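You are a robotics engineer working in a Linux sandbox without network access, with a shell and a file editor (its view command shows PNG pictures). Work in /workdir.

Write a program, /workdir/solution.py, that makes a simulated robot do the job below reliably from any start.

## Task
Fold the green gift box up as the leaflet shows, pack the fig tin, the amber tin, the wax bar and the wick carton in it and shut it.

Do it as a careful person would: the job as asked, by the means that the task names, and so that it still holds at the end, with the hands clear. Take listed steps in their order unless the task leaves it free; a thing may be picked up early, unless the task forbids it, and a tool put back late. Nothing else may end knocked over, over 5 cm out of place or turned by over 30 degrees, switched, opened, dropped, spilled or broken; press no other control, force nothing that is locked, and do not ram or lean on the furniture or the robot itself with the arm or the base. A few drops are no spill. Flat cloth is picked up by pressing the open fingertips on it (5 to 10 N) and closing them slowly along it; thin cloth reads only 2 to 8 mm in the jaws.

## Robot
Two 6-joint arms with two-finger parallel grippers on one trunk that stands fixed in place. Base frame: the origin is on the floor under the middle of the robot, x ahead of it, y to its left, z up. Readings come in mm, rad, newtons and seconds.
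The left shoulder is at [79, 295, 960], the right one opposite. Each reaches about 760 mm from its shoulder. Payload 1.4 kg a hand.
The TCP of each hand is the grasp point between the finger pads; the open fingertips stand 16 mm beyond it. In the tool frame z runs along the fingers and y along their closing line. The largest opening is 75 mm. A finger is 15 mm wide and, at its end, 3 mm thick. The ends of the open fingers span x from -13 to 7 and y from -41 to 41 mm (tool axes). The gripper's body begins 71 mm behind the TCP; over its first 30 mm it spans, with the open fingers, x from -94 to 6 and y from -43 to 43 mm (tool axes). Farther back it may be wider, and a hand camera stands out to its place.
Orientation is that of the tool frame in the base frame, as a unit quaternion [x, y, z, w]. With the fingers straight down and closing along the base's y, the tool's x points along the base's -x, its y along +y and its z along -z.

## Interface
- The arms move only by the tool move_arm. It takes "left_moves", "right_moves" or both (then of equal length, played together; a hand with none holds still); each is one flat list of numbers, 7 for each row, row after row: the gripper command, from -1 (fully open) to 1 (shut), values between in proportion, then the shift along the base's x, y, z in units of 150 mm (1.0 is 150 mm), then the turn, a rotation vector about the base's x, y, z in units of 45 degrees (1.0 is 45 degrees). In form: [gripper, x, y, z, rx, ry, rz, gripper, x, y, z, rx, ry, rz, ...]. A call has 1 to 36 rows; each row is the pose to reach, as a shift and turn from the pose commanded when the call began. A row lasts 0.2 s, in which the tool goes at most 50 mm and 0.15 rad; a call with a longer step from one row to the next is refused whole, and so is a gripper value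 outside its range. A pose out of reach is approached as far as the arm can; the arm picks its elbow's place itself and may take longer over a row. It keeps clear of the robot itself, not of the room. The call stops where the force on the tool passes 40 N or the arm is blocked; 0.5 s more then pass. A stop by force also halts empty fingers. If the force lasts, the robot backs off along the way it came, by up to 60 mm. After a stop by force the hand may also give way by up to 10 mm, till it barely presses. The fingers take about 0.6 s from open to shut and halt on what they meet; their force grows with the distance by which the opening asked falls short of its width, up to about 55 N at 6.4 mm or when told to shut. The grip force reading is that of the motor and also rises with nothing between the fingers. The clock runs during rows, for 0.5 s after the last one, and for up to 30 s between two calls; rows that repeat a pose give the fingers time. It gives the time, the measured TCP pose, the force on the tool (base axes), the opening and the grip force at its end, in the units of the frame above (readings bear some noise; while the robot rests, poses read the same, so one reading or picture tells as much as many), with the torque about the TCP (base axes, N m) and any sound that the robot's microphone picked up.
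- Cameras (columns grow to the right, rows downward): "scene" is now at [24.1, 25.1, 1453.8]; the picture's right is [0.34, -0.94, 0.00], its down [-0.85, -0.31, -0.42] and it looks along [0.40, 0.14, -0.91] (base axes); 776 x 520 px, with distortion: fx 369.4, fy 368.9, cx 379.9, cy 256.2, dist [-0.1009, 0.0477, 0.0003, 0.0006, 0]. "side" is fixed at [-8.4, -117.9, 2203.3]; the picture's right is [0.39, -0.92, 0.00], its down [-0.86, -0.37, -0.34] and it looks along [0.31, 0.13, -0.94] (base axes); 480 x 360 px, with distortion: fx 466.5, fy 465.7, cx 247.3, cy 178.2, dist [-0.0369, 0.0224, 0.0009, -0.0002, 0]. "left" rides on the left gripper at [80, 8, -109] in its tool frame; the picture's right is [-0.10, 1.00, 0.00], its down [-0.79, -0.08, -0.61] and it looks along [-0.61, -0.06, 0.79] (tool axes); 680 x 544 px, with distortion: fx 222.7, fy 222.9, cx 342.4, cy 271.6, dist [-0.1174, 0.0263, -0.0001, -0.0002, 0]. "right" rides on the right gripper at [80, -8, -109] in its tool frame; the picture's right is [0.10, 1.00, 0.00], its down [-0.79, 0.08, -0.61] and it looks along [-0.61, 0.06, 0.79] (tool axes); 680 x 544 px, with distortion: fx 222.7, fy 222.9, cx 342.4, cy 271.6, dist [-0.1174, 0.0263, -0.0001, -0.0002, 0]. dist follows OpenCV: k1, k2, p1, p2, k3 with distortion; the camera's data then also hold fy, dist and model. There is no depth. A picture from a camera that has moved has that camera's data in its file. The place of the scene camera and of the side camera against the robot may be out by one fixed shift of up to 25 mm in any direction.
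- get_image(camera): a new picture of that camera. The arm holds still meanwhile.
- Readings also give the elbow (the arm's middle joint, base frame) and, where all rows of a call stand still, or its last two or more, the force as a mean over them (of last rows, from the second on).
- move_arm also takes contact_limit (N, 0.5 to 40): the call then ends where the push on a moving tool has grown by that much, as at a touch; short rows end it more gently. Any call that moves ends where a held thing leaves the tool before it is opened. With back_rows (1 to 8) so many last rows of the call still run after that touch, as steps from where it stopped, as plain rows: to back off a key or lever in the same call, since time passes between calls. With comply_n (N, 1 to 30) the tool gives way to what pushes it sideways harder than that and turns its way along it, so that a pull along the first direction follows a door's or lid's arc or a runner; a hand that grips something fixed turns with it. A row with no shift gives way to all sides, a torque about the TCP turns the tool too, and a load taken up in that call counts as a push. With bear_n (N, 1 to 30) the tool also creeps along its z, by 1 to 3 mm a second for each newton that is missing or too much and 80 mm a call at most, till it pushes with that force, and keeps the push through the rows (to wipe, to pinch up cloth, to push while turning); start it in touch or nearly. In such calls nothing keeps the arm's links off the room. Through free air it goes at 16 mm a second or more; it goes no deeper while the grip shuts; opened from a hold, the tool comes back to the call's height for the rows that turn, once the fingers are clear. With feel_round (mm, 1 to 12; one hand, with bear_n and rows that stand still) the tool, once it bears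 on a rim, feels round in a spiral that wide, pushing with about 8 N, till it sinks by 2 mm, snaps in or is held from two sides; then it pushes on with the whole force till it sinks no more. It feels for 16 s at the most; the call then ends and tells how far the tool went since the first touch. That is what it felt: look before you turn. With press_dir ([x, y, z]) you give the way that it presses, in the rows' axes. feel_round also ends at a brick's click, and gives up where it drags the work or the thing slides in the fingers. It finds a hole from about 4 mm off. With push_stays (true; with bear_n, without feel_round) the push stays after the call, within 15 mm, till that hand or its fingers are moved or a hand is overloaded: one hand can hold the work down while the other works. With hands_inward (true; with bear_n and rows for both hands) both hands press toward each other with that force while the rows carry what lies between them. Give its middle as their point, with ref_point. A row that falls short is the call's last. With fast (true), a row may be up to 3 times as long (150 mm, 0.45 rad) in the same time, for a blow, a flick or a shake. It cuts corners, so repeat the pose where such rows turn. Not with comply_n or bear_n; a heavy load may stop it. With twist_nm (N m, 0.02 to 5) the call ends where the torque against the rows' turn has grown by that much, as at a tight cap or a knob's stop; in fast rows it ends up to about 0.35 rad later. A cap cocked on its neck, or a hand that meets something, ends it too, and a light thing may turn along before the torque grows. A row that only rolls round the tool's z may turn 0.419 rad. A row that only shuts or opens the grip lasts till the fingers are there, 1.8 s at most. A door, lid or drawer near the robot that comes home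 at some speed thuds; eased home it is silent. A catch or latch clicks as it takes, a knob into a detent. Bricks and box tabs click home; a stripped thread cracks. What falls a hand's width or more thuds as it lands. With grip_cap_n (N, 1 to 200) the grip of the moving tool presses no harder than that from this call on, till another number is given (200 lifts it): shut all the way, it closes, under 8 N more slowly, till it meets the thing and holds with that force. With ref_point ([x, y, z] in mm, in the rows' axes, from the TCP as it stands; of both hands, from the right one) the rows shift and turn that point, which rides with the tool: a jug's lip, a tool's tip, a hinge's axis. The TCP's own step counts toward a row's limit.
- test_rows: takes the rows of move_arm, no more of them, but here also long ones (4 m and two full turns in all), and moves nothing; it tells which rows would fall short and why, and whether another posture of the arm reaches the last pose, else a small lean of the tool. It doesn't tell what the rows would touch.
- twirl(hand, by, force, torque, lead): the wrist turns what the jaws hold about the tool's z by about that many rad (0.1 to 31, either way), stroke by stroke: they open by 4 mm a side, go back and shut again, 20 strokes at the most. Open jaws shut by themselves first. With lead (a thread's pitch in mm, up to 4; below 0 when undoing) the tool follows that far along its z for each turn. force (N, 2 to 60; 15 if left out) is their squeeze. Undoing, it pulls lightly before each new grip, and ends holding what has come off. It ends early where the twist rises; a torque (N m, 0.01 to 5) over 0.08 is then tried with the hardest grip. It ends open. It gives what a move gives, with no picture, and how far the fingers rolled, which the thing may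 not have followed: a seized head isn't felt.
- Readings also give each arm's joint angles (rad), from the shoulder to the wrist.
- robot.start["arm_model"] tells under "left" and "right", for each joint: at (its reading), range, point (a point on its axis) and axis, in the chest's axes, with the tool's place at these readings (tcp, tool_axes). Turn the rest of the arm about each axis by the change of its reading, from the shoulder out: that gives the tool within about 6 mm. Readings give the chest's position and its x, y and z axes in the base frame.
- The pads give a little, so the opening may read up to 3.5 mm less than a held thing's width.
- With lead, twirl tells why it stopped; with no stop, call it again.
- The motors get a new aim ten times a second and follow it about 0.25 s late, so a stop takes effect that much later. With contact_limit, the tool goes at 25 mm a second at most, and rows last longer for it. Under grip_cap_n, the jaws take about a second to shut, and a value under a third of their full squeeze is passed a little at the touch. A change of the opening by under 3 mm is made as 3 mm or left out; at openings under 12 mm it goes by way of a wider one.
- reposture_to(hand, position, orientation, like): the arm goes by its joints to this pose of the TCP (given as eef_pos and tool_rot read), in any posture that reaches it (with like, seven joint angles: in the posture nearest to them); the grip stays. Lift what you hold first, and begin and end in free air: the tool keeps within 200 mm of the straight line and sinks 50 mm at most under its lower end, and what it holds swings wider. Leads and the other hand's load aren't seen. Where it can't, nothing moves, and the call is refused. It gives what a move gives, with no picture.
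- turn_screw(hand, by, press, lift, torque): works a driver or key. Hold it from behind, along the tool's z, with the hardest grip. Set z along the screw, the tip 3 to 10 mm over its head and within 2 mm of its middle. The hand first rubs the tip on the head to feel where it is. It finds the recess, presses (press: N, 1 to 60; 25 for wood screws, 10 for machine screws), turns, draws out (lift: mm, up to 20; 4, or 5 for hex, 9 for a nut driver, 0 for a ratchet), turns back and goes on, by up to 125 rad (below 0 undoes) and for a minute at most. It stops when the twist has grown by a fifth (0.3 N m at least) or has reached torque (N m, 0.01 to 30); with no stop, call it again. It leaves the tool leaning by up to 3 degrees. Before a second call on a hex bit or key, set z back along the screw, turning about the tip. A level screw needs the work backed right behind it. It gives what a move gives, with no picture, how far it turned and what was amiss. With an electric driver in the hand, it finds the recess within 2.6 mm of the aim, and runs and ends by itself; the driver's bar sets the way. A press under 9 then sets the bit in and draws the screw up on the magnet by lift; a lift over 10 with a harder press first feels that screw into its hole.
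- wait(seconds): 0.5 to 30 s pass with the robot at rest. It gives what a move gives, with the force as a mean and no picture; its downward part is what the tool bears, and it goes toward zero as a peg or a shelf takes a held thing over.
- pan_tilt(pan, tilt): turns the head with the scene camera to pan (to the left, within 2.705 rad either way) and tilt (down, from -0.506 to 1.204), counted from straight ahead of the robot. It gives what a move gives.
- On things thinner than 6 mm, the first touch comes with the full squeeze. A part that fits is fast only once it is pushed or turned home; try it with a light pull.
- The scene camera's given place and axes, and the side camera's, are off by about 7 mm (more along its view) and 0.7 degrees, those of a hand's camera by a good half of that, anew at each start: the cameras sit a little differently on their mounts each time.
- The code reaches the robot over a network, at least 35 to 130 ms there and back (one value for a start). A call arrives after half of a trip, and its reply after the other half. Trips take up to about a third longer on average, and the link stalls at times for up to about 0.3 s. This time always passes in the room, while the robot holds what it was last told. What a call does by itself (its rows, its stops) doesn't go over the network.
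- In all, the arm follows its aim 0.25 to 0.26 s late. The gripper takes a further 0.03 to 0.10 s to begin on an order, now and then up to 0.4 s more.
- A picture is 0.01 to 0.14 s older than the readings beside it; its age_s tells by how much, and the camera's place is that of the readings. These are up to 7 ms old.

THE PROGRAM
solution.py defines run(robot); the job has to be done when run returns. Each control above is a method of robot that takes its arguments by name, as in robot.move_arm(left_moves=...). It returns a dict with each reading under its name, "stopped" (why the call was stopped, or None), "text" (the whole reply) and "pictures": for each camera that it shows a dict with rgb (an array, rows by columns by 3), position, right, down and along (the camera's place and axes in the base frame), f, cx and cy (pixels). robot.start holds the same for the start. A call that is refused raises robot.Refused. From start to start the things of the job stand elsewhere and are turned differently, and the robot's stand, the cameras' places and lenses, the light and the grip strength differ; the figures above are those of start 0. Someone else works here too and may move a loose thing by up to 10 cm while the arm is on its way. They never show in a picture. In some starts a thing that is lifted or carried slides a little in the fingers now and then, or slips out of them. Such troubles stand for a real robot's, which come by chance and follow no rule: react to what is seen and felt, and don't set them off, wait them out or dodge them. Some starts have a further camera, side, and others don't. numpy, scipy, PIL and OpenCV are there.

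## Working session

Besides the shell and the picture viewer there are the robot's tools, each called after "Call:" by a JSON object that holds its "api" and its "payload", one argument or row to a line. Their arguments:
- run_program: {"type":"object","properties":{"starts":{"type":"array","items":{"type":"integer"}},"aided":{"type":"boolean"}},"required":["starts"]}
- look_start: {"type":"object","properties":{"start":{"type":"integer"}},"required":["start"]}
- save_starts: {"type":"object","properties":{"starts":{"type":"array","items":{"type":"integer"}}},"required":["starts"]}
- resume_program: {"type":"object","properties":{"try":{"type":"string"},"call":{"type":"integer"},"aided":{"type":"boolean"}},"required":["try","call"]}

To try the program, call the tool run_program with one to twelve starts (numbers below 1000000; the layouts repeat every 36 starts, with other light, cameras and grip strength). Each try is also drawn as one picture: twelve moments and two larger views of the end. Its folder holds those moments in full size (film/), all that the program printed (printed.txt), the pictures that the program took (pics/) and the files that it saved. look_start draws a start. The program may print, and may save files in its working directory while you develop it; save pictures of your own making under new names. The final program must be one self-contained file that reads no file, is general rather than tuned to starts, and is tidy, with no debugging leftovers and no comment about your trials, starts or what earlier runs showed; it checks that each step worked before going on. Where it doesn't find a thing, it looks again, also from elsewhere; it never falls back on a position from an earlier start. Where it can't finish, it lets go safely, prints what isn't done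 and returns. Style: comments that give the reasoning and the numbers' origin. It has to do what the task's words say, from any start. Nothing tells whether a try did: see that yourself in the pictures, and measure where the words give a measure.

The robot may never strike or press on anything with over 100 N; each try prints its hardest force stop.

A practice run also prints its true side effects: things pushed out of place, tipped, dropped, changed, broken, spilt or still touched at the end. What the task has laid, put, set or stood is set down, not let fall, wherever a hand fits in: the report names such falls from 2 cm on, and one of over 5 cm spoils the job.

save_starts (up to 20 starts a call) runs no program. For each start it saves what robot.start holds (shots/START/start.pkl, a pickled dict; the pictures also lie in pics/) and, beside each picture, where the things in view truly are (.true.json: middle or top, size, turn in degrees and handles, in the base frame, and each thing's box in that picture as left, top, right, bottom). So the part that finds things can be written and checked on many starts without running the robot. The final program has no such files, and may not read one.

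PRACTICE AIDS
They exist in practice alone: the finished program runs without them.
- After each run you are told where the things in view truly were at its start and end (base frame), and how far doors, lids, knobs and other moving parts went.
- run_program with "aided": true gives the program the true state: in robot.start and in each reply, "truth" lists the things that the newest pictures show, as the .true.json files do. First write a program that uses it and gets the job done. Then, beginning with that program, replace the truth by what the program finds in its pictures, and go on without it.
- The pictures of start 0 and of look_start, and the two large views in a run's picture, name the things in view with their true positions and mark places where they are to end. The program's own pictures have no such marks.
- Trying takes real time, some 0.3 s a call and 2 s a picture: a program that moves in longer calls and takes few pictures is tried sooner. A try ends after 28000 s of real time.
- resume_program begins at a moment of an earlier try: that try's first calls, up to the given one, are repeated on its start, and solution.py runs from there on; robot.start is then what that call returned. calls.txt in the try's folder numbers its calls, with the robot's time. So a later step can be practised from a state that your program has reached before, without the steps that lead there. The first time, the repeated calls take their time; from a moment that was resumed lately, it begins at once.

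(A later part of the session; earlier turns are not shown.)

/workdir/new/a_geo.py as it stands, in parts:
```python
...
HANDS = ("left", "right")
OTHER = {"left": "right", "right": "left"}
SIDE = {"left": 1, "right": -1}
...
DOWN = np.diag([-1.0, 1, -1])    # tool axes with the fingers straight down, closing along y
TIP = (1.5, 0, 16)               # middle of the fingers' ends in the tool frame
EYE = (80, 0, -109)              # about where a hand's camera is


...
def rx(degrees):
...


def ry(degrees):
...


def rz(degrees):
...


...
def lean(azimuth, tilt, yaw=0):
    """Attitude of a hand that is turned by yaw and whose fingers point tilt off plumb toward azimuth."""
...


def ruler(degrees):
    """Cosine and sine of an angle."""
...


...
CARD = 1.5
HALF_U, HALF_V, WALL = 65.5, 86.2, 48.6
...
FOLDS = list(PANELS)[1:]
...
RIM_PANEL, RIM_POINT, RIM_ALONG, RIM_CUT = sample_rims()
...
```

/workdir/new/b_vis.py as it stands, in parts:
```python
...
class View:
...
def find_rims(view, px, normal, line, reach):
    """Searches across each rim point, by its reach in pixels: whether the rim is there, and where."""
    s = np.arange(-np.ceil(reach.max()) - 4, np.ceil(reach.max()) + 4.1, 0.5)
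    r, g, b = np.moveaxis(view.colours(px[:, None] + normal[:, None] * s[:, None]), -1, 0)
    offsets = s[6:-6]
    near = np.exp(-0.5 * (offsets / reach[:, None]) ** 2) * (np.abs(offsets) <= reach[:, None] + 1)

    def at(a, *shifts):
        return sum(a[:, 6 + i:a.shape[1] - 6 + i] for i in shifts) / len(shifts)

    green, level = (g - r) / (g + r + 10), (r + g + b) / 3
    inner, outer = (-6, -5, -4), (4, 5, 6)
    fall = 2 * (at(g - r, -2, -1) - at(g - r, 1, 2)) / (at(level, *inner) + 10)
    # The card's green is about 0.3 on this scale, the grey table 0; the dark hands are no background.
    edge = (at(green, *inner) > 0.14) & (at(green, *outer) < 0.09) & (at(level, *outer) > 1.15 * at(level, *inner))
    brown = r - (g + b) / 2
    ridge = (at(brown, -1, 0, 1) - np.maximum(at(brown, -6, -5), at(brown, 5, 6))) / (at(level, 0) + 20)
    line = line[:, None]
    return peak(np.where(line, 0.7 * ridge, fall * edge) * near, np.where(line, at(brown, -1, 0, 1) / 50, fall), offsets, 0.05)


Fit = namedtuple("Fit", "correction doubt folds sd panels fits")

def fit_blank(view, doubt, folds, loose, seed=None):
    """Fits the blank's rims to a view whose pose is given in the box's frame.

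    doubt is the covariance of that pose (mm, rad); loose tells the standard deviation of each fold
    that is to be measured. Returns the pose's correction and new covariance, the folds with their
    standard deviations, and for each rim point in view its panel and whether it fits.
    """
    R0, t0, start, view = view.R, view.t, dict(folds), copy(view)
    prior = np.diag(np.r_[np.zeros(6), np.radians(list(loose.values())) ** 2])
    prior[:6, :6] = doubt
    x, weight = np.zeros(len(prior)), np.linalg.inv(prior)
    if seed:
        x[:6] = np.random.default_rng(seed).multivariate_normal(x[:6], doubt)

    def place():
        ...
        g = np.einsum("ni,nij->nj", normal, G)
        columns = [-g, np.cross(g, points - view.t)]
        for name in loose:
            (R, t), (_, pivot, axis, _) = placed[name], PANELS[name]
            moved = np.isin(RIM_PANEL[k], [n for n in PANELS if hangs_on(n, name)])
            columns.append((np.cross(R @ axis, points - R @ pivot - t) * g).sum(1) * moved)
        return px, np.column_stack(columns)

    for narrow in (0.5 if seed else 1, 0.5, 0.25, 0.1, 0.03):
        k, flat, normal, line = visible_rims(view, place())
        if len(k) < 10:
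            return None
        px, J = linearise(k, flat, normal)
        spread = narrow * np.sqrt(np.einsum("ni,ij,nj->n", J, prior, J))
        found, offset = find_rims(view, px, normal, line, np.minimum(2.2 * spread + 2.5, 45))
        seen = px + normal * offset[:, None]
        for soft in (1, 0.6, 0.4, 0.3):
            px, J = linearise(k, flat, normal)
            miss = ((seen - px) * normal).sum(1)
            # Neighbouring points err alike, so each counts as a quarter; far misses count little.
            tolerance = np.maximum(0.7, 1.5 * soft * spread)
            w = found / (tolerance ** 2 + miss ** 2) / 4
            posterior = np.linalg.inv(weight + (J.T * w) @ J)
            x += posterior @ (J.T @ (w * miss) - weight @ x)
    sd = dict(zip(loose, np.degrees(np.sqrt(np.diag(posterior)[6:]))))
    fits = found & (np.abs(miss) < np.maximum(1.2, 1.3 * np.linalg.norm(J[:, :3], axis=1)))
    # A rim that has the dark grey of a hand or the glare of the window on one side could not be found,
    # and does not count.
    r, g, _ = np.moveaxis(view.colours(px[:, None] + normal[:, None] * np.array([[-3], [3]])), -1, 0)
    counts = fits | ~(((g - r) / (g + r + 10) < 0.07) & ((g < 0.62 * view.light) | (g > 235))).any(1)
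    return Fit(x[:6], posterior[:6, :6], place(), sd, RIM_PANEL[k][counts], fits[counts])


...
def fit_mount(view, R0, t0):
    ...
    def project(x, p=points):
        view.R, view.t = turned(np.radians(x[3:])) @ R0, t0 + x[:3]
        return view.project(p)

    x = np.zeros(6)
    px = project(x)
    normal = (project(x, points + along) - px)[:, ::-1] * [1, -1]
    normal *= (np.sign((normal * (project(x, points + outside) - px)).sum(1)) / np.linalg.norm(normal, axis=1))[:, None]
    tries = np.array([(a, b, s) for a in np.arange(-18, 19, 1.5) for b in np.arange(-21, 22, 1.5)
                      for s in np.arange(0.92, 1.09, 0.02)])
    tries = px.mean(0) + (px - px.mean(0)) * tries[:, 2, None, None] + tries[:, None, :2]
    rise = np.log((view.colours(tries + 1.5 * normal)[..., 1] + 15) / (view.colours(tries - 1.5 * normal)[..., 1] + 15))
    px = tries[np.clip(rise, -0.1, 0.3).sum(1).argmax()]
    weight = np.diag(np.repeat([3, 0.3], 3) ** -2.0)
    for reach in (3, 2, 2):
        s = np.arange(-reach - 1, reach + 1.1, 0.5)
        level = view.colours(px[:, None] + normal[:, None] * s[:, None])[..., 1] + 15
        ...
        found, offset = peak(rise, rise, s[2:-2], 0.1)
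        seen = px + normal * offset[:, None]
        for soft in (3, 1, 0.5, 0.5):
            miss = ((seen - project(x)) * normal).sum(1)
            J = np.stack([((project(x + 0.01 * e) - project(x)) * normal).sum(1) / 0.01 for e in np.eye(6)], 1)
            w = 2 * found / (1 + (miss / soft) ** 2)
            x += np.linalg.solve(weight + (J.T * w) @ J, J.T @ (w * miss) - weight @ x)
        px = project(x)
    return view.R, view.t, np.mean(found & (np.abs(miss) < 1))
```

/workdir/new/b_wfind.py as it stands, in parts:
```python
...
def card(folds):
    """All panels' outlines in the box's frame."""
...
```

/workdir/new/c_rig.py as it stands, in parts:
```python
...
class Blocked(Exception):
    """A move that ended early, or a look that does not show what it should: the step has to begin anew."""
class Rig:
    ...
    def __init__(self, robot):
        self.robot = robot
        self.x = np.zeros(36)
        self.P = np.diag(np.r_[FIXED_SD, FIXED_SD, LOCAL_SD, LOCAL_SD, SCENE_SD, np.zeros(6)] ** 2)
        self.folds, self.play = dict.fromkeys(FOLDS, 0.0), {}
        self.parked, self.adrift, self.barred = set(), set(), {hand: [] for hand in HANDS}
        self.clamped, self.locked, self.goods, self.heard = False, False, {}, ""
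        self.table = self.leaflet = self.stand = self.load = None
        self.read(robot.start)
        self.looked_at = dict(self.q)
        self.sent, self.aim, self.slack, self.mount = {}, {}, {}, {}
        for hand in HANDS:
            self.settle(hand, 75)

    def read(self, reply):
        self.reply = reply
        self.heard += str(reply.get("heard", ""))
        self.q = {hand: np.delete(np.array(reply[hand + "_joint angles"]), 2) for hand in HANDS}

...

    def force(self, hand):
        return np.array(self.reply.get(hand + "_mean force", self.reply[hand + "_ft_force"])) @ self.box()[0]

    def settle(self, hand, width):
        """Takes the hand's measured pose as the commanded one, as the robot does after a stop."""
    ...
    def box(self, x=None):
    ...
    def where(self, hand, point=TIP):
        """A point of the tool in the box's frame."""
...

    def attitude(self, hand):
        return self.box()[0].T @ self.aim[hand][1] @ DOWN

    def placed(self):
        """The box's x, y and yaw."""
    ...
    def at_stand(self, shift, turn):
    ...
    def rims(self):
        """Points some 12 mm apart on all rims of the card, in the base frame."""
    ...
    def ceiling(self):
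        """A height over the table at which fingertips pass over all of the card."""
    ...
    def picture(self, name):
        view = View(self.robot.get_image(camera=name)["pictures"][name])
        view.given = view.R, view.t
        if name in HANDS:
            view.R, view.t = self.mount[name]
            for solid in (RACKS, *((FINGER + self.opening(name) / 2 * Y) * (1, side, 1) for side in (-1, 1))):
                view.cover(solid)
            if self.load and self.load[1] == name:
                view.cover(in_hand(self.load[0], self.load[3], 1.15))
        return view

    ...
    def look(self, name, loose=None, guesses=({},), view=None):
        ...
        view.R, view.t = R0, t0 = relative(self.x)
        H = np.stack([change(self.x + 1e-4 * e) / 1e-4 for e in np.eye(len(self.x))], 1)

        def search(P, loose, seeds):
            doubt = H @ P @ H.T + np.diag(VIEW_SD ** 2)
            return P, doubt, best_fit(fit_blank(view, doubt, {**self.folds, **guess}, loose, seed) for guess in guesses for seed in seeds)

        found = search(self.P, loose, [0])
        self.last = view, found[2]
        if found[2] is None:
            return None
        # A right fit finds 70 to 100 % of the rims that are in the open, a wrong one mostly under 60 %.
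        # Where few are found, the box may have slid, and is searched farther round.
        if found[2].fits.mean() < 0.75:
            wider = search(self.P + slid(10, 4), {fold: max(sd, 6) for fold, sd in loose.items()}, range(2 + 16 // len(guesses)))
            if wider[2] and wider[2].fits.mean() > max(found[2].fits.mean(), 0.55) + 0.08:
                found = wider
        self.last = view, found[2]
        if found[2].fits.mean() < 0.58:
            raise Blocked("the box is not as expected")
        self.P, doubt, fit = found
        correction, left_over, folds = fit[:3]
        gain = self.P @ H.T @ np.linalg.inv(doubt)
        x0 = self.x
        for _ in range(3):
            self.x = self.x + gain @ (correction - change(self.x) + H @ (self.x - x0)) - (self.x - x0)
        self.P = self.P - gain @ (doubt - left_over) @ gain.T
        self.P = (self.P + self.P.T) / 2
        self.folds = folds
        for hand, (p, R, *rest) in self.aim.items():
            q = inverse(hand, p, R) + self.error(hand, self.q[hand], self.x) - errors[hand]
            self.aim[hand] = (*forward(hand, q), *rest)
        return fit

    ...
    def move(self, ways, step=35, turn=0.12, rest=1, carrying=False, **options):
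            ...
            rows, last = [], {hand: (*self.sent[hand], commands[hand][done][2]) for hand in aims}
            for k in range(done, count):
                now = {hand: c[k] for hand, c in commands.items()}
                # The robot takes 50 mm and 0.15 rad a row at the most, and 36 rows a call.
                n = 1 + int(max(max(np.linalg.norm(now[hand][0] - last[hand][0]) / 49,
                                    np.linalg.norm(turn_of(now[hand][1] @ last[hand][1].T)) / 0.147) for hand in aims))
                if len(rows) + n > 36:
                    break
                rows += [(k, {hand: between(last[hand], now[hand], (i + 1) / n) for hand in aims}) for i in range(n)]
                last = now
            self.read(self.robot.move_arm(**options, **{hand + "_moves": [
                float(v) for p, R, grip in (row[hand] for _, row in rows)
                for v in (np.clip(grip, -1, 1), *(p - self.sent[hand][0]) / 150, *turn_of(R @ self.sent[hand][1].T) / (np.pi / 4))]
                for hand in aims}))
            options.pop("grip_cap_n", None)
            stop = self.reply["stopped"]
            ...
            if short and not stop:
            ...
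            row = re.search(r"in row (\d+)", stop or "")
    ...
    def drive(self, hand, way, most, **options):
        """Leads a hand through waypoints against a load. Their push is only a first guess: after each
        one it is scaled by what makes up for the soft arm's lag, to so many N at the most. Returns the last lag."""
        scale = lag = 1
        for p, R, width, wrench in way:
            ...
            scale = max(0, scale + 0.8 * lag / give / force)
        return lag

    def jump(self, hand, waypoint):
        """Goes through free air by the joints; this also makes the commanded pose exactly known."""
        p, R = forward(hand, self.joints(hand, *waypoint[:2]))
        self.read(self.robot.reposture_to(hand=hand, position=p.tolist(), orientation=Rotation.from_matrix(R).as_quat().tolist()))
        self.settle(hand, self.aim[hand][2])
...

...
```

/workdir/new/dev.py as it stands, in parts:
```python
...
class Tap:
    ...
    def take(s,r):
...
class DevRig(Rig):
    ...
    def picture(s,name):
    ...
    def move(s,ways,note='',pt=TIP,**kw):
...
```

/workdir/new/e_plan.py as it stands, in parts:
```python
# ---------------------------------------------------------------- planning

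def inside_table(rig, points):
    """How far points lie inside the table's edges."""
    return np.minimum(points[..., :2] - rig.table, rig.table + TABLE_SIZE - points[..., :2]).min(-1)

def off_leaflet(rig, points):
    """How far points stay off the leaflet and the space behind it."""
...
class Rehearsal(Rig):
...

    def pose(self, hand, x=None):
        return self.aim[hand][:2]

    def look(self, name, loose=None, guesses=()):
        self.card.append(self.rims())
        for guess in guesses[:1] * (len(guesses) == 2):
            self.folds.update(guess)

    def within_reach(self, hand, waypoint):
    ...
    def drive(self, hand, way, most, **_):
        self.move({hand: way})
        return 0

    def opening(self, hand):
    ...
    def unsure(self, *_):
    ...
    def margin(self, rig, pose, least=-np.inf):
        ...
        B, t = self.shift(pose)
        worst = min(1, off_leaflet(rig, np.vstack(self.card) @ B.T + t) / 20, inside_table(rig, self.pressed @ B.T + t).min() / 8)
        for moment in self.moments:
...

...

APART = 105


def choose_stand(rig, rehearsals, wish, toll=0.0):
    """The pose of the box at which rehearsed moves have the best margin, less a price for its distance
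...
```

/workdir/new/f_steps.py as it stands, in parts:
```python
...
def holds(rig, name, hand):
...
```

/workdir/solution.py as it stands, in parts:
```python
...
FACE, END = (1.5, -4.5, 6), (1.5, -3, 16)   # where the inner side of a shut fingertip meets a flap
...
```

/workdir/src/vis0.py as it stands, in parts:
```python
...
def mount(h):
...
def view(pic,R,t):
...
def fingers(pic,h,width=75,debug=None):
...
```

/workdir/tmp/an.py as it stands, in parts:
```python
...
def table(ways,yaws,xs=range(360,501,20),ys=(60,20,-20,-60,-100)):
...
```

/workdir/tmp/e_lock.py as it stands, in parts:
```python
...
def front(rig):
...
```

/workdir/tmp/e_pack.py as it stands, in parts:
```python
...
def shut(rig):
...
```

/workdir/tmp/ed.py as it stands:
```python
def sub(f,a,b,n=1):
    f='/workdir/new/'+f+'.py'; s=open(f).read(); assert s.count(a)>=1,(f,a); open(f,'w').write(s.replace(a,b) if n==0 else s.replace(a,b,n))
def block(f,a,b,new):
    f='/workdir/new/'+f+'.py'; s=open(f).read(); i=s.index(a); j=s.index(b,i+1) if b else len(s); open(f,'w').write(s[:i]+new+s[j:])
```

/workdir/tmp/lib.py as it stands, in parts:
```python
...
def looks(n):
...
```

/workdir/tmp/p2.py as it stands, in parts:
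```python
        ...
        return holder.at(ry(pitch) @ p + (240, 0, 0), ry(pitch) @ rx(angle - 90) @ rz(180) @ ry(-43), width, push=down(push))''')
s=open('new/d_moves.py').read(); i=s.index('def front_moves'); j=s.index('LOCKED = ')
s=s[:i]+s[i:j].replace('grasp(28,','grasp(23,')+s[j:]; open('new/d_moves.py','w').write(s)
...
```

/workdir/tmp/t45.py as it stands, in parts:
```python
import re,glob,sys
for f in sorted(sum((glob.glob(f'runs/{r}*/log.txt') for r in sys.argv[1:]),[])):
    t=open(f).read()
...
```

```bash
cd /workdir; cp -r new old2; cat > new/d_moves.py <<'E'
class Hand:
    """One hand of the rig, with a frame of its own on the box: x ahead of the robot, y outward to the
    hand's side, z up. So one description of a way serves both hands and all flaps."""

    def __init__(self, rig, name, turn=0, origin=(0, 0), outward=0):
        self.rig, self.name, self.flip = rig, name, np.diag([1.0, outward or SIDE[name], 1])
        self.M = rz(turn) @ self.flip
        self.origin = self.M @ (*origin, 0)

    def at(self, place, attitude, width=None, point=TIP, push=(0, 0, 0)):
        M = self.M
        return self.rig.at(self.origin + M @ place, M @ attitude @ self.flip, width, self.flip @ point, M @ push)

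    def go(self, *way, **options):
        self.rig.move({self.name: way}, **options)

    def drive(self, most, *way, **options):
        self.rig.drive(self.name, way, most, **options)

    def height(self):
        return self.rig.where(self.name)[2]

    def look(self, *how):
        return self.rig.look(self.name, *how)

    def grip(self, width):
        """The next move starts with this order to the fingers."""
        p, R, _, wrench = self.rig.aim[self.name]
        self.rig.aim[self.name] = p, R, width, wrench

    def rise(self):
        """Waypoints that take the push off and lead straight up, clear of the card."""
        if self.name in self.rig.parked:
            return []
        (p, R, *_), true = self.rig.aim[self.name], self.rig.pose(self.name)[0]
        # In free air the hand rests within 10 mm of its aim; farther off, something holds it back.
        p = p if np.linalg.norm(p - true) < 10 else true
        climb = max(0, self.rig.box()[1][2] + self.rig.ceiling() - (p + R @ TIP)[2])
        return [(p, R, None, np.zeros(6)), self.rig.within_reach(self.name, (p + climb * Z, R, None, np.zeros(6)))]

    def park(self):
        self.rig.park(self.name)


def down(force):
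    return 0, 0, -force


def ray(degrees):
    """In a crease's frame: the direction of its flap when that is folded by an angle."""
    return rx(degrees) @ Y


def corner(nod, y=0):
    """The part of a fingertip that meets the table when the hand leans forward by nod."""
    return 1.5 + 4.5 * np.clip(nod / 10, -1, 1), y, 16


def near(name, angle, span):
    """Guesses for a look: a fold at angles 10 degrees apart."""
    return [{name: a} for a in np.arange(max(0, angle - span), angle + span + 1, 10)]


# ---------------------------------------------------------------- sides and ears

# A crease springs back to about 55 % of the widest angle that it has had, so each flap is bent well
# past its place. That takes 2 to 5 N at the flap's edge, which would slide a blank that is not held.

EARS = [f"{side} {end} ear" for side in HANDS for end in ("front", "back")]


def hold(hand, x, y, tilt=20, nod=0):
    """Pins the card to the table with the shut fingers; the hand leans outward to leave room for the other."""
    R, tip = rx(-tilt) @ ry(-nod), corner(nod)
    hand.go(*hand.rise(), hand.at((x, y, 75), R, 0, tip), hand.at((x, y, 14), R, 0, tip))
    hand.go(hand.at((x, y, 0), R, 0, tip), hand.at((x, y, 0), R, 0, tip, down(14)), step=8)


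def at_side(rig, side, name, turn):
    """A hand in the frame of a side's crease; it faces the lid, or with a turn of 180 the front."""
    return Hand(rig, name, turn, (0, HALF_V), -SIDE[side] if turn else SIDE[side])


def pry(rig, side, name, turn=0, nod=0):
    """Lifts the edge of a flat side, which is too thin for a finger to get under it. One fingertip pins
    the floor; the other closes on the cut edge and takes it along by friction as the hand rolls up."""
    hand = at_side(rig, side, name, turn)

    def at(y, z, roll, width, finger, push=0):
        return hand.at((0, y, z), rx(roll) @ ry(-nod), width, corner(nod, finger), down(push))

    rig.park(OTHER[name])
    hand.go(*hand.rise(), at(WALL + 6, 75, -2, 75, 37.5))
    hand.go(at(WALL + 6, 10, -2, 75, 37.5), step=15)
    hand.look()
    # The outer finger comes down 4 mm beyond the edge and closes to 2 mm within it. Under 24 N the soft
    # wrist gives till both fingertips bear, whatever its error of roll.
    y = WALL - 34.3
    hand.go(at(y + 1, 0, -2, 75, 0), at(y + 1, 0, -2, 75, 0, 7),
            *(at(y, 0, -2, w, 0, f) for w, f in ((70, 7), (65, 7), (65, 7), (65, 24))), step=8, rest=0)
    # 12 N on the edge carry it, and neither buckle the card nor push it from under the inner finger.
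    hand.grip(0)
    y -= 32.5
    hand.go(*(at(y, 0, roll, 0, -31.5, 24) for roll in (3, 26)), rest=3, grip_cap_n=12)
    hand.grip(75)
    hand.go(at(y, 0, 26, 75, -31.5), at(y, 50, 10, 75, -31.5), grip_cap_n=200)
    rig.unsure(2, 1)
    rig.folds[side + " side"] = 10
    hand.park()


def sweep(rig, side, name, turn=0, nod=0, pin=0):
    """The hand of that name stands a side up, while the other pins the card at u = pin."""
    hand, holder, fold = at_side(rig, side, name, turn), Hand(rig, OTHER[name], -rig.placed()[2]), side + " side"
    # 38 degrees is as flat as the fingers can lie with the gripper's body clear of the table.
    R, tip = rx(-38) @ ry(-nod), corner(nod)
    face, end = (tip[0], *FACE[1:]), (tip[0], *END[1:])

    def arc(angle, radius, point, normal=0, radial=0):
        return hand.at(radius * ray(angle), R, 0, point, rx(angle) @ (0, -radial, normal))

    hold(holder, *((pin, -15 * SIDE[side], 0) @ holder.M)[:2], nod=nod)
    hand.go(*hand.rise(), hand.at((0, WALL + 15, 75), R, 0, tip), hand.at((0, WALL + 15, 25), R, 0, tip))
    hand.go(hand.at((0, WALL + 11, 7), R, 0, tip), step=15)
    hand.look({fold: 6})
    start = rig.folds[fold]
    if start < 5:
        raise Blocked(f"the {fold} lies too flat for a finger to get under it")
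    # The edge first rides up the finger's slope; from 60 degrees on, the finger's end pushes 10 mm within it.
    if start < 45:
        y = WALL - 2 - 24 * ruler(start)[1]
        hand.go(hand.at((0, WALL + 7, 1), R, 0, tip), hand.at((0, y, 1), R, 0, tip), hand.at((0, y, 1), R, 0, tip, (0, -3, 0)), step=5)
        hand.go(*(arc(a, WALL, face, 4, 2.5) for a in np.arange(start + 3, 56, 8)), step=8)
    else:
        hand.go(arc(25, WALL - 10, end), arc(45, WALL - 10, end), step=10)
    hand.go(*(arc(a, WALL - 10, end, 4) for a in (65, 80, 95, 110)), step=10)
    hand.drive(12, *(arc(a, WALL - 10, end, 4) for a in (125, 140, 152, 160, 160, 160)), step=10, rest=2)
    hand.go(*(arc(a, WALL - 10, tip) for a in np.linspace(150, 45, 6)), step=15)
    # On the way, the table has bent both ears backward.
    rig.folds.update({fold: 88, side + " front ear": -33, side + " back ear": -33})
    rig.play.update({side + " front ear": 4, side + " back ear": 4})


def side_moves(rig, side, prying=None, sweeping=None):
    if rig.folds[side + " side"] < 6:
        pry(rig, side, *prying or [side])
    sweep(rig, side, *sweeping or [side])


def ear_moves(rig, ear):
    """Swings an ear inward to 165 degrees, 42 mm from its crease. The other hand pins the blank at the far end."""
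    side, end = ear.split()[0], -1 if "front" in ear else 1
    hand, holder, start = Hand(rig, side), Hand(rig, OTHER[side]), min(rig.folds[ear], 40)

    def arc(angle, off, force=0):
        # The hand rights itself on the way, so as not to meet the top of the side.
        tilt = np.interp(angle, (0, 90, 150), (25, 15, 5))
        R = lean(-70, tilt, -120) if end < 0 else lean(-90, tilt)
        c, s = ruler(angle)
        normal = np.array([end * s, c, 0])
        return np.array([end * (62.7 + 42 * c), 87 - 42 * s, 22]) + off * normal, R, 0, TIP, -force * normal

    hold(holder, *((92, 10, 15, 10) if end < 0 else (-80, 5, 17)))
    (u, v, z), R = arc(start, 20)[:2]
    hand.go(*hand.rise(), hand.at((u, v, 80), R, 0), hand.at((u, v, z), R), step=20)
    hand.go(*(hand.at(*arc(a, 4, 2.5)) for a in np.linspace(start + 10, 165, 16)), step=10, rest=5)
    hand.go(*(hand.at(*arc(a, 8)) for a in range(165, 49, -20)), step=15)


# ---------------------------------------------------------------- front and back wall

FRONT = ["front wall", "wall top", "inner wall"]
LOCKED = [*FRONT, "left side", "right side", "left front ear", "right front ear"]   # what the tabs hold square


def hold_side(depth, angle, holder, width=None, pitch=0, push=0):
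    """A waypoint with the fingers so deep round the right side, with the box pitched up about the lid's far end."""
    p = (WALL - depth) * ray(angle) + (22 - 240, HALF_V, 0)
    return holder.at(ry(pitch) @ p + (240, 0, 0), ry(pitch) @ rx(angle - 90) @ rz(180) @ ry(-43), width, push=down(push))


def fold_over(rig, hand, holder):
    """Stands the front wall up and folds the inner wall over the ears, till the fingers are astride both."""
    R, length = rx(-38), 100.3

    def arc(angle, radius, point, normal=0, radial=0):
        return hand.at(radius * ray(angle), R, 0, point, rx(angle) @ (0, -radial, normal))

    def over_top(phi, d, tilt, force=0, width=None):
        """The inner finger d along the inner wall, which is phi past upright; the outer one keeps just
        outside the front wall. The narrow wall top takes 80 % of the bend till it lies on the ears."""
        p = CARD / 2 * Z + WALL * ray(91) + 5.9 * ray(90 + min(0.8 * phi, 110)) + d * ray(90 + phi) + 2 * ray(phi)
        span = (np.interp(phi, (0, 60, 100, 125), (25, 14, 6, 1)) - p[1]) / ruler(tilt)[0]
        return hand.at(p, rx(-tilt), width or span, (1.5, -span / 2, 16), -force * ray(min(phi, 90)))

    def brace(angle, radius, tilt, width, force=4):
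        """The outer finger on the front wall."""
        return hand.at(radius * ray(angle), rx(-tilt), width, (1.5, width / 2, 16), force * ray(angle + 90))

    hand.go(*hand.rise(), hand.at((0, length + 15, 75), R, 0), hand.at((0, length + 15, 25), R))
    hand.go(hand.at((0, length + 11, 7), R), step=15)
    hand.look()
    # To get a finger under the flat card, the holder lifts the box's front off the table.
    if rig.folds["front wall"] < 15:
        holder.go(hold_side(23, 94, holder, pitch=6), step=10)
        hand.go(hand.at((0, length - 20, 4), R), step=8)
        rig.folds.update({fold: max(rig.folds[fold], angle) for fold, angle in zip(FRONT, (12, 5, 5))})
    rig.move({"right": [hold_side(23, 94, holder), hold_side(23, 94, holder, push=12)],
              "left": [hand.at((0, length - 26, 5), R, push=(0, -1, -1))]}, step=8)
    rig.unsure(3, 1)
    hand.look(dict.fromkeys(FRONT, 6))
    creased = rig.folds["wall top"] + rig.folds["inner wall"] > 50
    if not creased or rig.folds["front wall"] < 30:
        hand.drive(8, *(hand.at((0, y, 3), R, push=(0, -3, 0)) for y in (62, 52, 42)), step=6)
        hand.go(*(arc(a, 46, FACE, 4, 2) for a in (28, 38, 48, 56)), step=8)
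        hand.drive(8, *(arc(a, 38, END, 4) for a in (65, 75, 85, 91, 91)), step=8, rest=2)
        if creased:
            hand.go(*(arc(a, 38, END) for a in (70, 50, 30)), hand.at((0, 74, 5), R), step=10)
    if creased:
        # Card that has been folded before stands as a hook, which fits between the open fingers.
        hand.go(brace(20, 60, 38, 65, 0), brace(25, 32, 38, 65, 0), step=10)
        hand.drive(9, *(brace(a, 32, 38, 65) for a in (45, 60, 75, 86, 91)),
                   *(brace(91, *how) for how in ((32, 38, 45), (30, 26, 38), (26, 16, 34), (18, 8, 30))), step=5, rest=2)
    else:
        # A push close to the wall top bends that rather than the inner wall, which would else meet the floor too soon.
        hand.go(hand.at((0, 4, 60), rx(-45), 0, push=(0, -3, 0)), step=10)
        hand.drive(14, *(over_top(phi, max(10, 22 - phi / 5), 45, 5 + phi / 25) for phi in range(0, 91, 15)), step=10, rest=2)
        hand.drive(14, *(over_top(phi, 10, 40, 8) for phi in (100, 110, 120)), step=10, rest=2)
        for phi, tilt, force, width in ((130, 40, 11, 20), (140, 35, 9, 17), (148, 30, 7, 13)):
            hand.go(over_top(phi, 10, tilt, force, width), rest=3)
        hand.go(*(over_top(*how, 2) for how in ((135, 16, 30), (135, 28, 24), (142, 38, 16), (150, 40, 6))), step=10, rest=2)


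def sink_tabs(rig, hand):
    """Pinches the inner wall upright, so that its tabs stand over their slots, and pushes them in."""
    def astride(tilt, depth, width, push=3, twist=0, nod=6):
        return hand.at((14, CARD / 2, WALL + 1), rz(twist) @ rx(tilt) @ ry(nod), width, (1.5, width / 2, 16 - depth), down(push))

    for tilt, depth, width in ((4, 38, 28), (4, 38, 19), (2, 36, 12.5)):
        hand.go(astride(tilt, depth, width), step=4, rest=3)
    if rig.opening("left") > 16 or hand.height() > 20:
        raise Blocked("the inner wall does not come down")
    # The fingers cannot be set finely under 12 mm. The rest of the way to the wall's 7.5 mm comes from
    # tilting and twisting them, with no push down, under which the tabs would stick on the floor.
    for tilt, twist in ((6, 0), (9, 0), (9, -5), (9, -9)):
        hand.go(astride(tilt, 35, 12.5, 0, twist), turn=0.02, rest=2)
    # Leaning along the wall by over 20 degrees, the gripper's racks bear on the wall top while the pinch holds.
    for nod, force in ((14, 5), (19, 8), (22, 8), (24, 9), (26, 10)):
        if "click" not in rig.heard:
            hand.go(astride(9, min(42, 26 + nod), 12.5, force, -3, nod), turn=0.03, rest=2)
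    hand.go(astride(6, 42, 12.5), turn=0.06)
    hand.go(astride(2, 42, 20), rest=3)


def front_moves(rig):
    """The left hand folds the front wall and locks it; the right one holds the box by its right side."""
    hand, holder = Hand(rig, "left", 90, (-60, HALF_U)), Hand(rig, "right")

    def upright():
        # The wall either stands, or has sprung back to about half of its angles.
        hand.look(dict.fromkeys(FRONT, 4), [dict(zip(FRONT, angles)) for angles in ((90, 80, 99), (52, 50, 60), (42, 35, 68))])
        return rig.folds["front wall"] > 80

    holder.go(*holder.rise(), hold_side(-35, rig.folds["right side"], holder, 40))
    holder.look()
    holder.go(hold_side(23, rig.folds["right side"], holder), step=15)
    holder.grip(0)
    holder.go(hold_side(23, rig.folds["right side"], holder), rest=3)
    # With the side a little past upright, its ear lies low enough for the wall top to pass over it.
    holder.go(hold_side(23, 94, holder))
    rig.folds["right side"] = 92
    rig.unsure(3, 1)
    if rig.folds["front wall"] > 80:
        hand.go(*hand.rise(), hand.at((80, -3, 75), rx(-5), 45))
    if rig.folds["front wall"] > 80 and upright():
        hand.go(hand.at((80, -3, 35), rx(-5)), hand.at((20, -3, 22), rx(-5)), step=20)
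    else:
        fold_over(rig, hand, holder)
    sink_tabs(rig, hand)
    hand.go(hand.at((20, -3, 22), rx(-5), 45), hand.at((80, -3, 35), rx(-5)), hand.at((100, -3, 70), rx(0)), hand.at((115, -3, 70), rz(60), 0))
    rig.folds.update(dict.fromkeys(LOCKED[3:], 90))
    rig.unsure(2, 1)
    if upright():
        # A push fit takes up to 25 N. The shut fingers press across the wall top, over the far tab.
        hand.go(hand.at((115, -4, 50), rz(60), 0), step=8, rest=3)
        for force in (8, 16, 24, 30):
            hand.go(hand.at((115, -4, 50), rz(60), 0, push=down(force)), rest=3)
        hand.go(hand.at((115, -4, 50), rz(60)), hand.at((115, -4, 90), rz(60)))
        rig.locked = "click" in rig.heard
    hand.park()
    holder.go(hold_side(23, 90, holder))
    holder.grip(40)
    holder.go(hold_side(23, 90, holder), hold_side(23, 90, holder), hold_side(-35, 90, holder), step=15)


def clamp(rig):
    """The left hand takes the finished front wall, which is stiff enough to hold the box by, and
    slides the box to its stand."""
    holder = Hand(rig, "left", 90, (0, HALF_U))
    if not rig.clamped:
        holder.go(*holder.rise(), holder.at((0, -3, 80), rx(0), 36))
        holder.look()
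        holder.go(holder.at((0, -3, 22), rx(0)), step=15)
        holder.grip(0)
        holder.go(holder.at((0, -3, 22), rx(0)), rest=3)
        rig.clamped = True
    if not rig.at_stand(6, 2):
        way = []
        for pose in np.linspace(rig.placed(), rig.stand, 5)[1:]:
            rig.place(pose)
            way.append(holder.at((0, -3, 22), rx(0)))
        holder.go(*way, step=15, turn=0.08, rest=3)
        rig.unsure(3, 2)
        rig.look("scene")
    return holder


def unclamp(rig, park=True):
    if rig.clamped:
        holder, rig.clamped = Hand(rig, "left", 90, (0, HALF_U)), False
        holder.grip(24)
        holder.go(holder.at((0, -3, 22), rx(0)), rest=3)
        holder.go(holder.at((0, -3, 58), rx(0)), holder.at((0, 40, 80), rx(-15)), step=20)
        if park:
            holder.park()
        rig.unsure(2, 1)


def back_moves(rig):
    """Raises the back wall, with the lid on it, against the back ears. It sinks back to some 30 degrees
    under the lid's weight, which leaves the box open and the lid's flaps in free air."""
    holder, hand = clamp(rig), Hand(rig, "right", 90, (0, HALF_U))
    R, length = rx(-42), 211.8

    def arc(angle, radius, point, normal=0):
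        return hand.at(radius * ray(angle), R, 0, point, normal * ray(angle + 90))

    def pitch(angle, push=0):
        return holder.at(rx(-angle) @ (0, -3, 22), rx(-angle), push=down(push))

    hand.go(*hand.rise(), hand.at((0, length + 20, 75), R, 0), hand.at((0, length + 15, 12), R))
    hand.look()
    # The holder rocks the box on its front edge, so that the flap's end lifts and a finger gets under it.
    holder.go(pitch(8), rest=3)
    hand.go(hand.at((0, length - 14, 5), R), step=8)
    holder.go(pitch(0), pitch(0, 6))
    hand.go(*(arc(a, r, FACE) for a, r in ((8, 210), (16, 211), (24, 212), (32, 212), (40, 212), (48, 212))), step=15)
    hand.go(*(arc(a, 202, END, 1) for a in (56, 64, 72, 80, 88, 93)), step=15, rest=3)
    hand.go(*(arc(a, r, TIP) for a, r in ((80, 202), (70, 202), (60, 202), (45, 205), (42, 245))), step=20)
    rig.folds["back wall"] = 32


# ---------------------------------------------------------------- wings, flap and lid

# For each flap of the lid: where its crease is taken and how that lies, in the frame of the lid's
# crease; the box's turn and the hand's nod at which the right arm reaches it.
WINGS = "left wing", "right wing"
LID_FOLDS = {"left wing": ((82.1, 78, 0), -90, -122, 44), "right wing": ((-82.1, 78, 0), 90, -48, -25), "flap": ((-10, 123.2, 0), 0, -88, 20)}


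def on_lid(rig, name, up, place, attitude, width, point, push=(0, 0, 0)):
    """A waypoint in the frame of a crease on the lid; up is 1 with the lid as it rests, 0 with it pressed flat."""
    crease, turn = LID_FOLDS[name][:2]
    wall = up * rig.folds["back wall"]
    L = rx(wall + up * rig.folds["lid"])
    C = L @ rz(turn)
    return Hand(rig, "right", 90, (0, HALF_U)).at(CARD / 2 * Z + WALL * ray(wall) + L @ crease + C @ place, C @ attitude, width, point, C @ push)


def bend_moves(rig, name):
    """Pinches a flap of the lid and turns it about its crease as far as the wrist goes, which leaves some
    60 degrees. The front flap gets no more: its spring against the inner wall keeps the lid shut."""
    hand, nod = Hand(rig, "right"), LID_FOLDS[name][3]
    peak, low = (108, 0.4) if name == "flap" else (115, 1)

    def at(place, roll, width, up=1.0):
        return on_lid(rig, name, up, place, rx(roll - 90) @ ry(-nod), width, corner(nod))

    def pinch(angle):
        return at(17 * ray(angle), angle, 0, np.interp(angle, (40, peak), (1, low)))

    clamp(rig)
    hand.go(*hand.rise(), at((0, 58, 12), 40, 40))
    hand.look()
    hand.go(at((0, 17, 0), 40, 40), step=20)
    hand.grip(0)
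    hand.go(pinch(40), rest=3)
    hand.go(*(pinch(angle) for angle in (65, 85, peak)), rest=3)
    hand.go(pinch(85), pinch(60))
    hand.grip(30)
    hand.go(pinch(60), pinch(60), at(65 * ray(60), 60, 30))
    hand.look({"back wall": 6, name: 6}, near(name, 40, 40))


def flatten_moves(rig, name):
    """Creases a wing right over, so that it stands square and passes inside the box's side. One finger
    presses the lid on the table, 47 mm within the crease, and the other closes over the wing."""
    hand, (nod, flip) = Hand(rig, "right"), (0, 1) if name == "left wing" else (-20, -1)

    def squeeze(y, z, push=18, up=0.0, lift=0, inward=0):
        """The outer fingertip is at y and z from the crease."""
        w = np.hypot(y + 47, z)
        R = rx(np.degrees(np.arctan2(z, y + 47))) @ ry(-nod) @ rz(90 - 90 * flip)
        return on_lid(rig, name, up, (0, -47, lift), R, w, corner(flip * nod, -flip * w / 2), (0, -inward, -push))

    hand.go(*hand.rise(), squeeze(28, 0, 0, 0.5, 90))
    hand.look({name: 5})
    hand.go(*(squeeze(28, 0, 0, up) for up in (1, 0.5, 0.1)), step=15)
    hand.go(squeeze(28, 2, 0), squeeze(28, 2), step=6)
    for y, z, force in ((17, 10, 0), (8, 22, 2), (-4, 27, 4), (-17, 22, 5), (-23, 13, 5), (-23, 3, 3), (-23, -2, 2)):
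        hand.go(squeeze(y, z, inward=force), step=5, turn=0.07)
    hand.go(squeeze(-22, 13), squeeze(-15, 22), squeeze(-2, 27), squeeze(10, 15), squeeze(10, 0, 0, 0.3, 10), squeeze(10, 0, 0, 0.5, 70), step=15)
    rig.unsure(3, 2)
    hand.look({"back wall": 10, name: 6}, near(name, 80, 30))


def shut_moves(rig):
    """The right hand raises the back wall and rolls the lid over; the left one tucks the flap in."""
    hand, other = (Hand(rig, name, 90, (0, HALF_U), -1) for name in ("right", "left"))
    hinge, heel, span = (-10, 0, WALL + CARD / 2), (-10, 0.8, 38), 66

    def lift(angle, radius, depth, force=0.0):
        return hand.at((-10, 0, 0) + radius * ray(angle), rx(-42) @ ry(-10), 0, (1.5, 0, 16 - depth), force * ray(angle + 90))

    def push(angle, radius=59, width=span, force=1.0):
        """The upper finger on the lid, at an angle from flat open; the lower one comes to back the wall."""
        return hand.at(hinge + radius * ray(angle) + 0.8 * ray(angle - 90), rx(-40) @ ry(-10), width, corner(10, -width / 2), force * ray(angle + 90))

    def rock(tilt, forward, force):
        """The hand rocks about its lower finger, which keeps the back wall on the ears."""
        return hand.at(heel + span * ray(180 - tilt), rx(-tilt) @ ry(-10), span, corner(10, -span / 2), (0, -forward, -force))

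    def finger(y, z, force=0):
        return other.at((0, y, z), rx(55), 0, push=(0, force, 0))

    def tuck(lid, flap, depth, force=0):
        """The left fingertip on the flap, but 10 mm over the front wall at the least."""
        _, y, z = hinge + 123.2 * ray(lid) + depth * ray(lid + flap) + 0.8 * ray(lid + flap - 90)
        return finger(y, max(z, 59), force)

    rest = rig.folds["back wall"]
    clamp(rig)
    hand.go(*hand.rise(), hand.at((0, 240, 130), rx(-42) @ ry(-10), 0))
    hand.look()
    hand.go(lift(rest - 6, 200, 14), lift(rest - 6, 172, 14))
    hand.go(*(lift(a, 172, 14) for a in np.arange(min(rest, 49), 50, 8)), step=15)
    hand.go(*(lift(a, 150, 0, 0.5) for a in (58, 66, 74, 82, 88)), step=15, rest=2)
    rig.folds["back wall"] = 80
    # The left hand makes way for the lid, and from outside keeps the box from sliding.
    unclamp(rig, False)
    other.go(finger(-165, 62))
    other.look({"back wall": 8, "lid": 6})
    other.go(finger(-150, 46), finger(-133, 36), step=10)
    hand.go(push(92, 95, 0), push(96, 80, 33), push(100), step=8, rest=2)
    for angles in ((110, 120), (130, 138), (144, 149)):
        hand.go(*map(push, angles), step=6, rest=2)
    # At 150 degrees the flap's end is still over the front wall. Bent to 112, it points inside that wall.
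    rig.folds.update({"back wall": 89, "lid": 61})
    other.go(finger(-170, 62), finger(-172, 115), tuck(150, 20, 40))
    other.look({"back wall": 2, "lid": 6, "flap": 6})
    lid = np.clip(rig.folds["back wall"] + rig.folds["lid"], 144, 157) + 2
    for flap, force in ((50, 0), (70, 1), (90, 3), (112, 4)):
        rig.move({"left": [tuck(lid, flap, 29, force)], "right": [rock(40, 0.7 * force, 1)]}, step=6, rest=2)
    for share in (0.25, 0.5, 0.75, 1):
        rig.move({"left": [tuck(lid + share * (167 - lid), 112 - 4 * share, 29, 4)], "right": [rock(40 - 18 * share, 2, 2)]}, step=4, rest=2)
    rig.move({"left": [finger(-128, 66), finger(-165, 90)], "right": [rock(22, 0, 2)]}, step=8)
    for tilt, force in ((16, 3), (10, 4), (9, 8)):
        hand.go(rock(tilt, 1, force), step=4, rest=3)
    hand.go(rock(10, 0, 0), hand.at((-10, 10, 60), rx(-15) @ ry(-10), span, corner(10, span / 2)), step=8)
    rig.folds.update(dict.fromkeys(FOLDS, 90))


def press_moves(rig):
    """Presses a lid home that stands a little open, near its front edge."""
    hand = Hand(rig, "left", 90, (0, HALF_U))
    hand.go(*hand.rise(), hand.at((0, -25, 90), rx(0), 0))
    hand.go(hand.at((0, -25, WALL - 2), rx(0)), hand.at((0, -25, WALL - 2), rx(0), push=down(5)), step=5, rest=3)
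    hand.go(hand.at((0, -25, 90), rx(0)), step=15)


E
python - <<'E'
import sys,re; sys.path.insert(0,'tmp')
from ed import *
s=open('new/d_moves.py').read()
s=s.replace('def hold_side(depth, angle, holder, width','def hold_side(holder, depth, angle, width')
s=re.sub(r'hold_side\((-?\d+), (\d+|rig.folds\["right side"\]), holder',r'hold_side(holder, \1, \2',s)
open('new/d_moves.py','w').write(s)
sub('a_geo','''EYE = (80, 0, -109)              # about where a hand's camera is
''','''FACE = (1.5, -4.5, 6)            # the sloping back of a shut finger, on which a card's edge rides
END = (1.5, -3, 16)              # the edge of its end, with which it pushes a flap
EYE = (80, 0, -109)              # about where a hand's camera is
''')
sub('a_geo','import re\n','''"""Folds the green gift box in the leaflet's order, packs the four goods in it and shuts it.

The arms are soft and their readings are some degrees out, while the card has to be met to a
millimetre or two. So a model of the blank is fitted to the pictures before each touch; that tells
where the box is and how far its flaps are folded, and calibrates the arms as they work. All moves
are given in the box's frame. Each step ends with a look, and is done again if it has not worked.
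"""
import re
''')
# pictures
sub('b_vis','"correction doubt folds sd panels fits"','"correction doubt folds fits"')
sub('b_vis','''that is to be measured. Returns the pose's correction and new covariance, the folds with their
    standard deviations, and for each rim point in view its panel and whether it fits.''','''that is to be measured; with a seed the fit starts from a pose drawn at random. Returns the pose's
    correction and new covariance, the folds, and for each rim point in view whether it fits.''')
sub('b_vis','''    sd = dict(zip(loose, np.degrees(np.sqrt(np.diag(posterior)[6:]))))
''','')
sub('b_vis','place(), sd, RIM_PANEL[k][counts], fits[counts])','place(), fits[counts])')
sub('b_vis','return view.R, view.t, np.mean(found & (np.abs(miss) < 1))','return view.R, view.t')
sub('b_vis','''    tries = np.array([(a, b, s) for''','''    # First the shift and scale of the whole outline, within the mount's stated error; then each point.
    tries = np.array([(a, b, s) for''')
sub('b_vis','''    for narrow in (0.5 if seed''','''    # The search across the rims narrows from the whole doubt to a few pixels.
    for narrow in (0.5 if seed''')
sub('b_vis','''    near = np.exp(-0.5 * (offsets''','''    closeness = np.exp(-0.5 * (offsets''')
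sub('b_vis','fall * edge) * near,','fall * edge) * closeness,')
# rig
sub('c_rig','''    def force(self, hand):
        return np.array(self.reply.get(hand + "_mean force", self.reply[hand + "_ft_force"])) @ self.box()[0]

''','')
sub('c_rig','''    def attitude(self, hand):
        return self.box()[0].T @ self.aim[hand][1] @ DOWN

''','')
sub('c_rig','''        self.last = view, found[2]
''','',0)
sub('c_rig','''        correction, left_over, folds = fit[:3]
''','''        correction, left_over, folds, _ = fit
''')
sub('c_rig','''        self.folds = folds
        for hand''','''        self.folds = folds
        # The hands have not moved, so their aims shift with what is now known of the arms.
        for hand''')
sub('c_rig','''    def read(self, reply):
''','''    def call(self, control, **arguments):
        try:
            self.read(getattr(self.robot, control)(**arguments))
        except self.robot.Refused as why:
            raise Blocked(str(why))

    def read(self, reply):
''')
sub('c_rig','''            self.read(self.robot.move_arm(**options, **{hand + "_moves": [''','''            self.call("move_arm", **options, **{hand + "_moves": [''')
sub('c_rig','''                for hand in aims}))
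''','''                for hand in aims})
''')
sub('c_rig','''self.read(self.robot.reposture_to(hand=hand, position=p.tolist(), orientation=Rotation.from_matrix(R).as_quat().tolist()))''','''self.call("reposture_to", hand=hand, position=p.tolist(), orientation=Rotation.from_matrix(R).as_quat().tolist())''')
sub('c_rig',''' to so many N at the most. Returns the last lag."""
        scale = lag = 1''',''' to so many N at the most."""
        scale = 1''')
sub('c_rig','''        return lag

''','''
''')
sub('c_rig','''        self.folds, self.play = dict.fromkeys(FOLDS, 0.0), {}
        self.parked, self.adrift, self.barred = set(), set(), {hand: [] for hand in HANDS}
''','''        # The folds' angles, and by how much those that are free may change between two looks.
        self.folds, self.play = dict.fromkeys(FOLDS, 0.0), {}
        # Hands that are out of the way, hands whose command is in doubt, and postures that the robot would not take.
        self.parked, self.adrift, self.barred = set(), set(), {hand: [] for hand in HANDS}
''')
sub('c_rig','''        self.table = self.leaflet = self.stand = self.load = None
''','''        self.table = self.leaflet = self.stand = self.load = self.first = self.stands = self.zones = None
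''')
sub('c_rig','''        self.sent, self.aim, self.slack, self.mount = {}, {}, {}, {}
''','''        # For each hand: the pose last commanded, the true waypoint meant by it, the joints' lead, its camera's mount.
        self.sent, self.aim, self.slack, self.mount = {}, {}, {}, {}
''')
sub('c_rig','''        if name in HANDS:
            view.R, view.t = self.mount[name]
''','''        if name in HANDS:
            # The hand and its load hide a part of the picture.
            view.R, view.t = self.mount[name]
''')
# planning
sub('e_plan','''        self.move({hand: way})
        return 0
''','''        self.move({hand: way})
''')
sub('e_plan','''    def pose(self, hand, x=None):
        return self.aim[hand][:2]

    def look(self, name, loose=None, guesses=()):
        self.card.append(self.rims())
        for guess in guesses[:1] * (len(guesses) == 2):
            self.folds.update(guess)
''','''    def pose(self, hand, x=None):
        return self.aim[hand][:2]

    def look(self, *_):
        self.card.append(self.rims())
''')
sub('e_plan','''        worst = min(1, off_leaflet(rig''','''        # The card has to stay off the leaflet, and lie on the table wherever it is pressed down.
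        worst = min(1, off_leaflet(rig''')
sub('e_plan','''APART = 105


''','')
sub('e_plan','''# ---------------------------------------------------------------- planning
''','''# ---------------------------------------------------------------- planning

APART = 105                      # the robot keeps the arms' middle lines about so far from each other

''')
E
grep -n "guesses\b" new/e_plan.py; grep -n "len(guesses) == 2\|SHUT\|\.where(" new/*.py | grep -v dev.py | cut -c1-140
```

```text
new/b_vis.py:119:    return peak(np.where(line, 0.7 * ridge, fall * edge) * closeness, np.where(line, at(brown, -1, 0, 1) / 50, fall), offse
new/b_wfind.py:38:    return np.where(hidden, np.nan, cv2.remap(image, px[..., 0], px[..., 1], cv2.INTER_LINEAR))
new/b_wfind.py:45:    return np.nan_to_num(plan_view(view, np.where(green, 1, -1.0 * (g > 0.45 * view.light)).astype(np.float32)))
new/d_moves.py:21:        return self.rig.where(self.name)[2]
```

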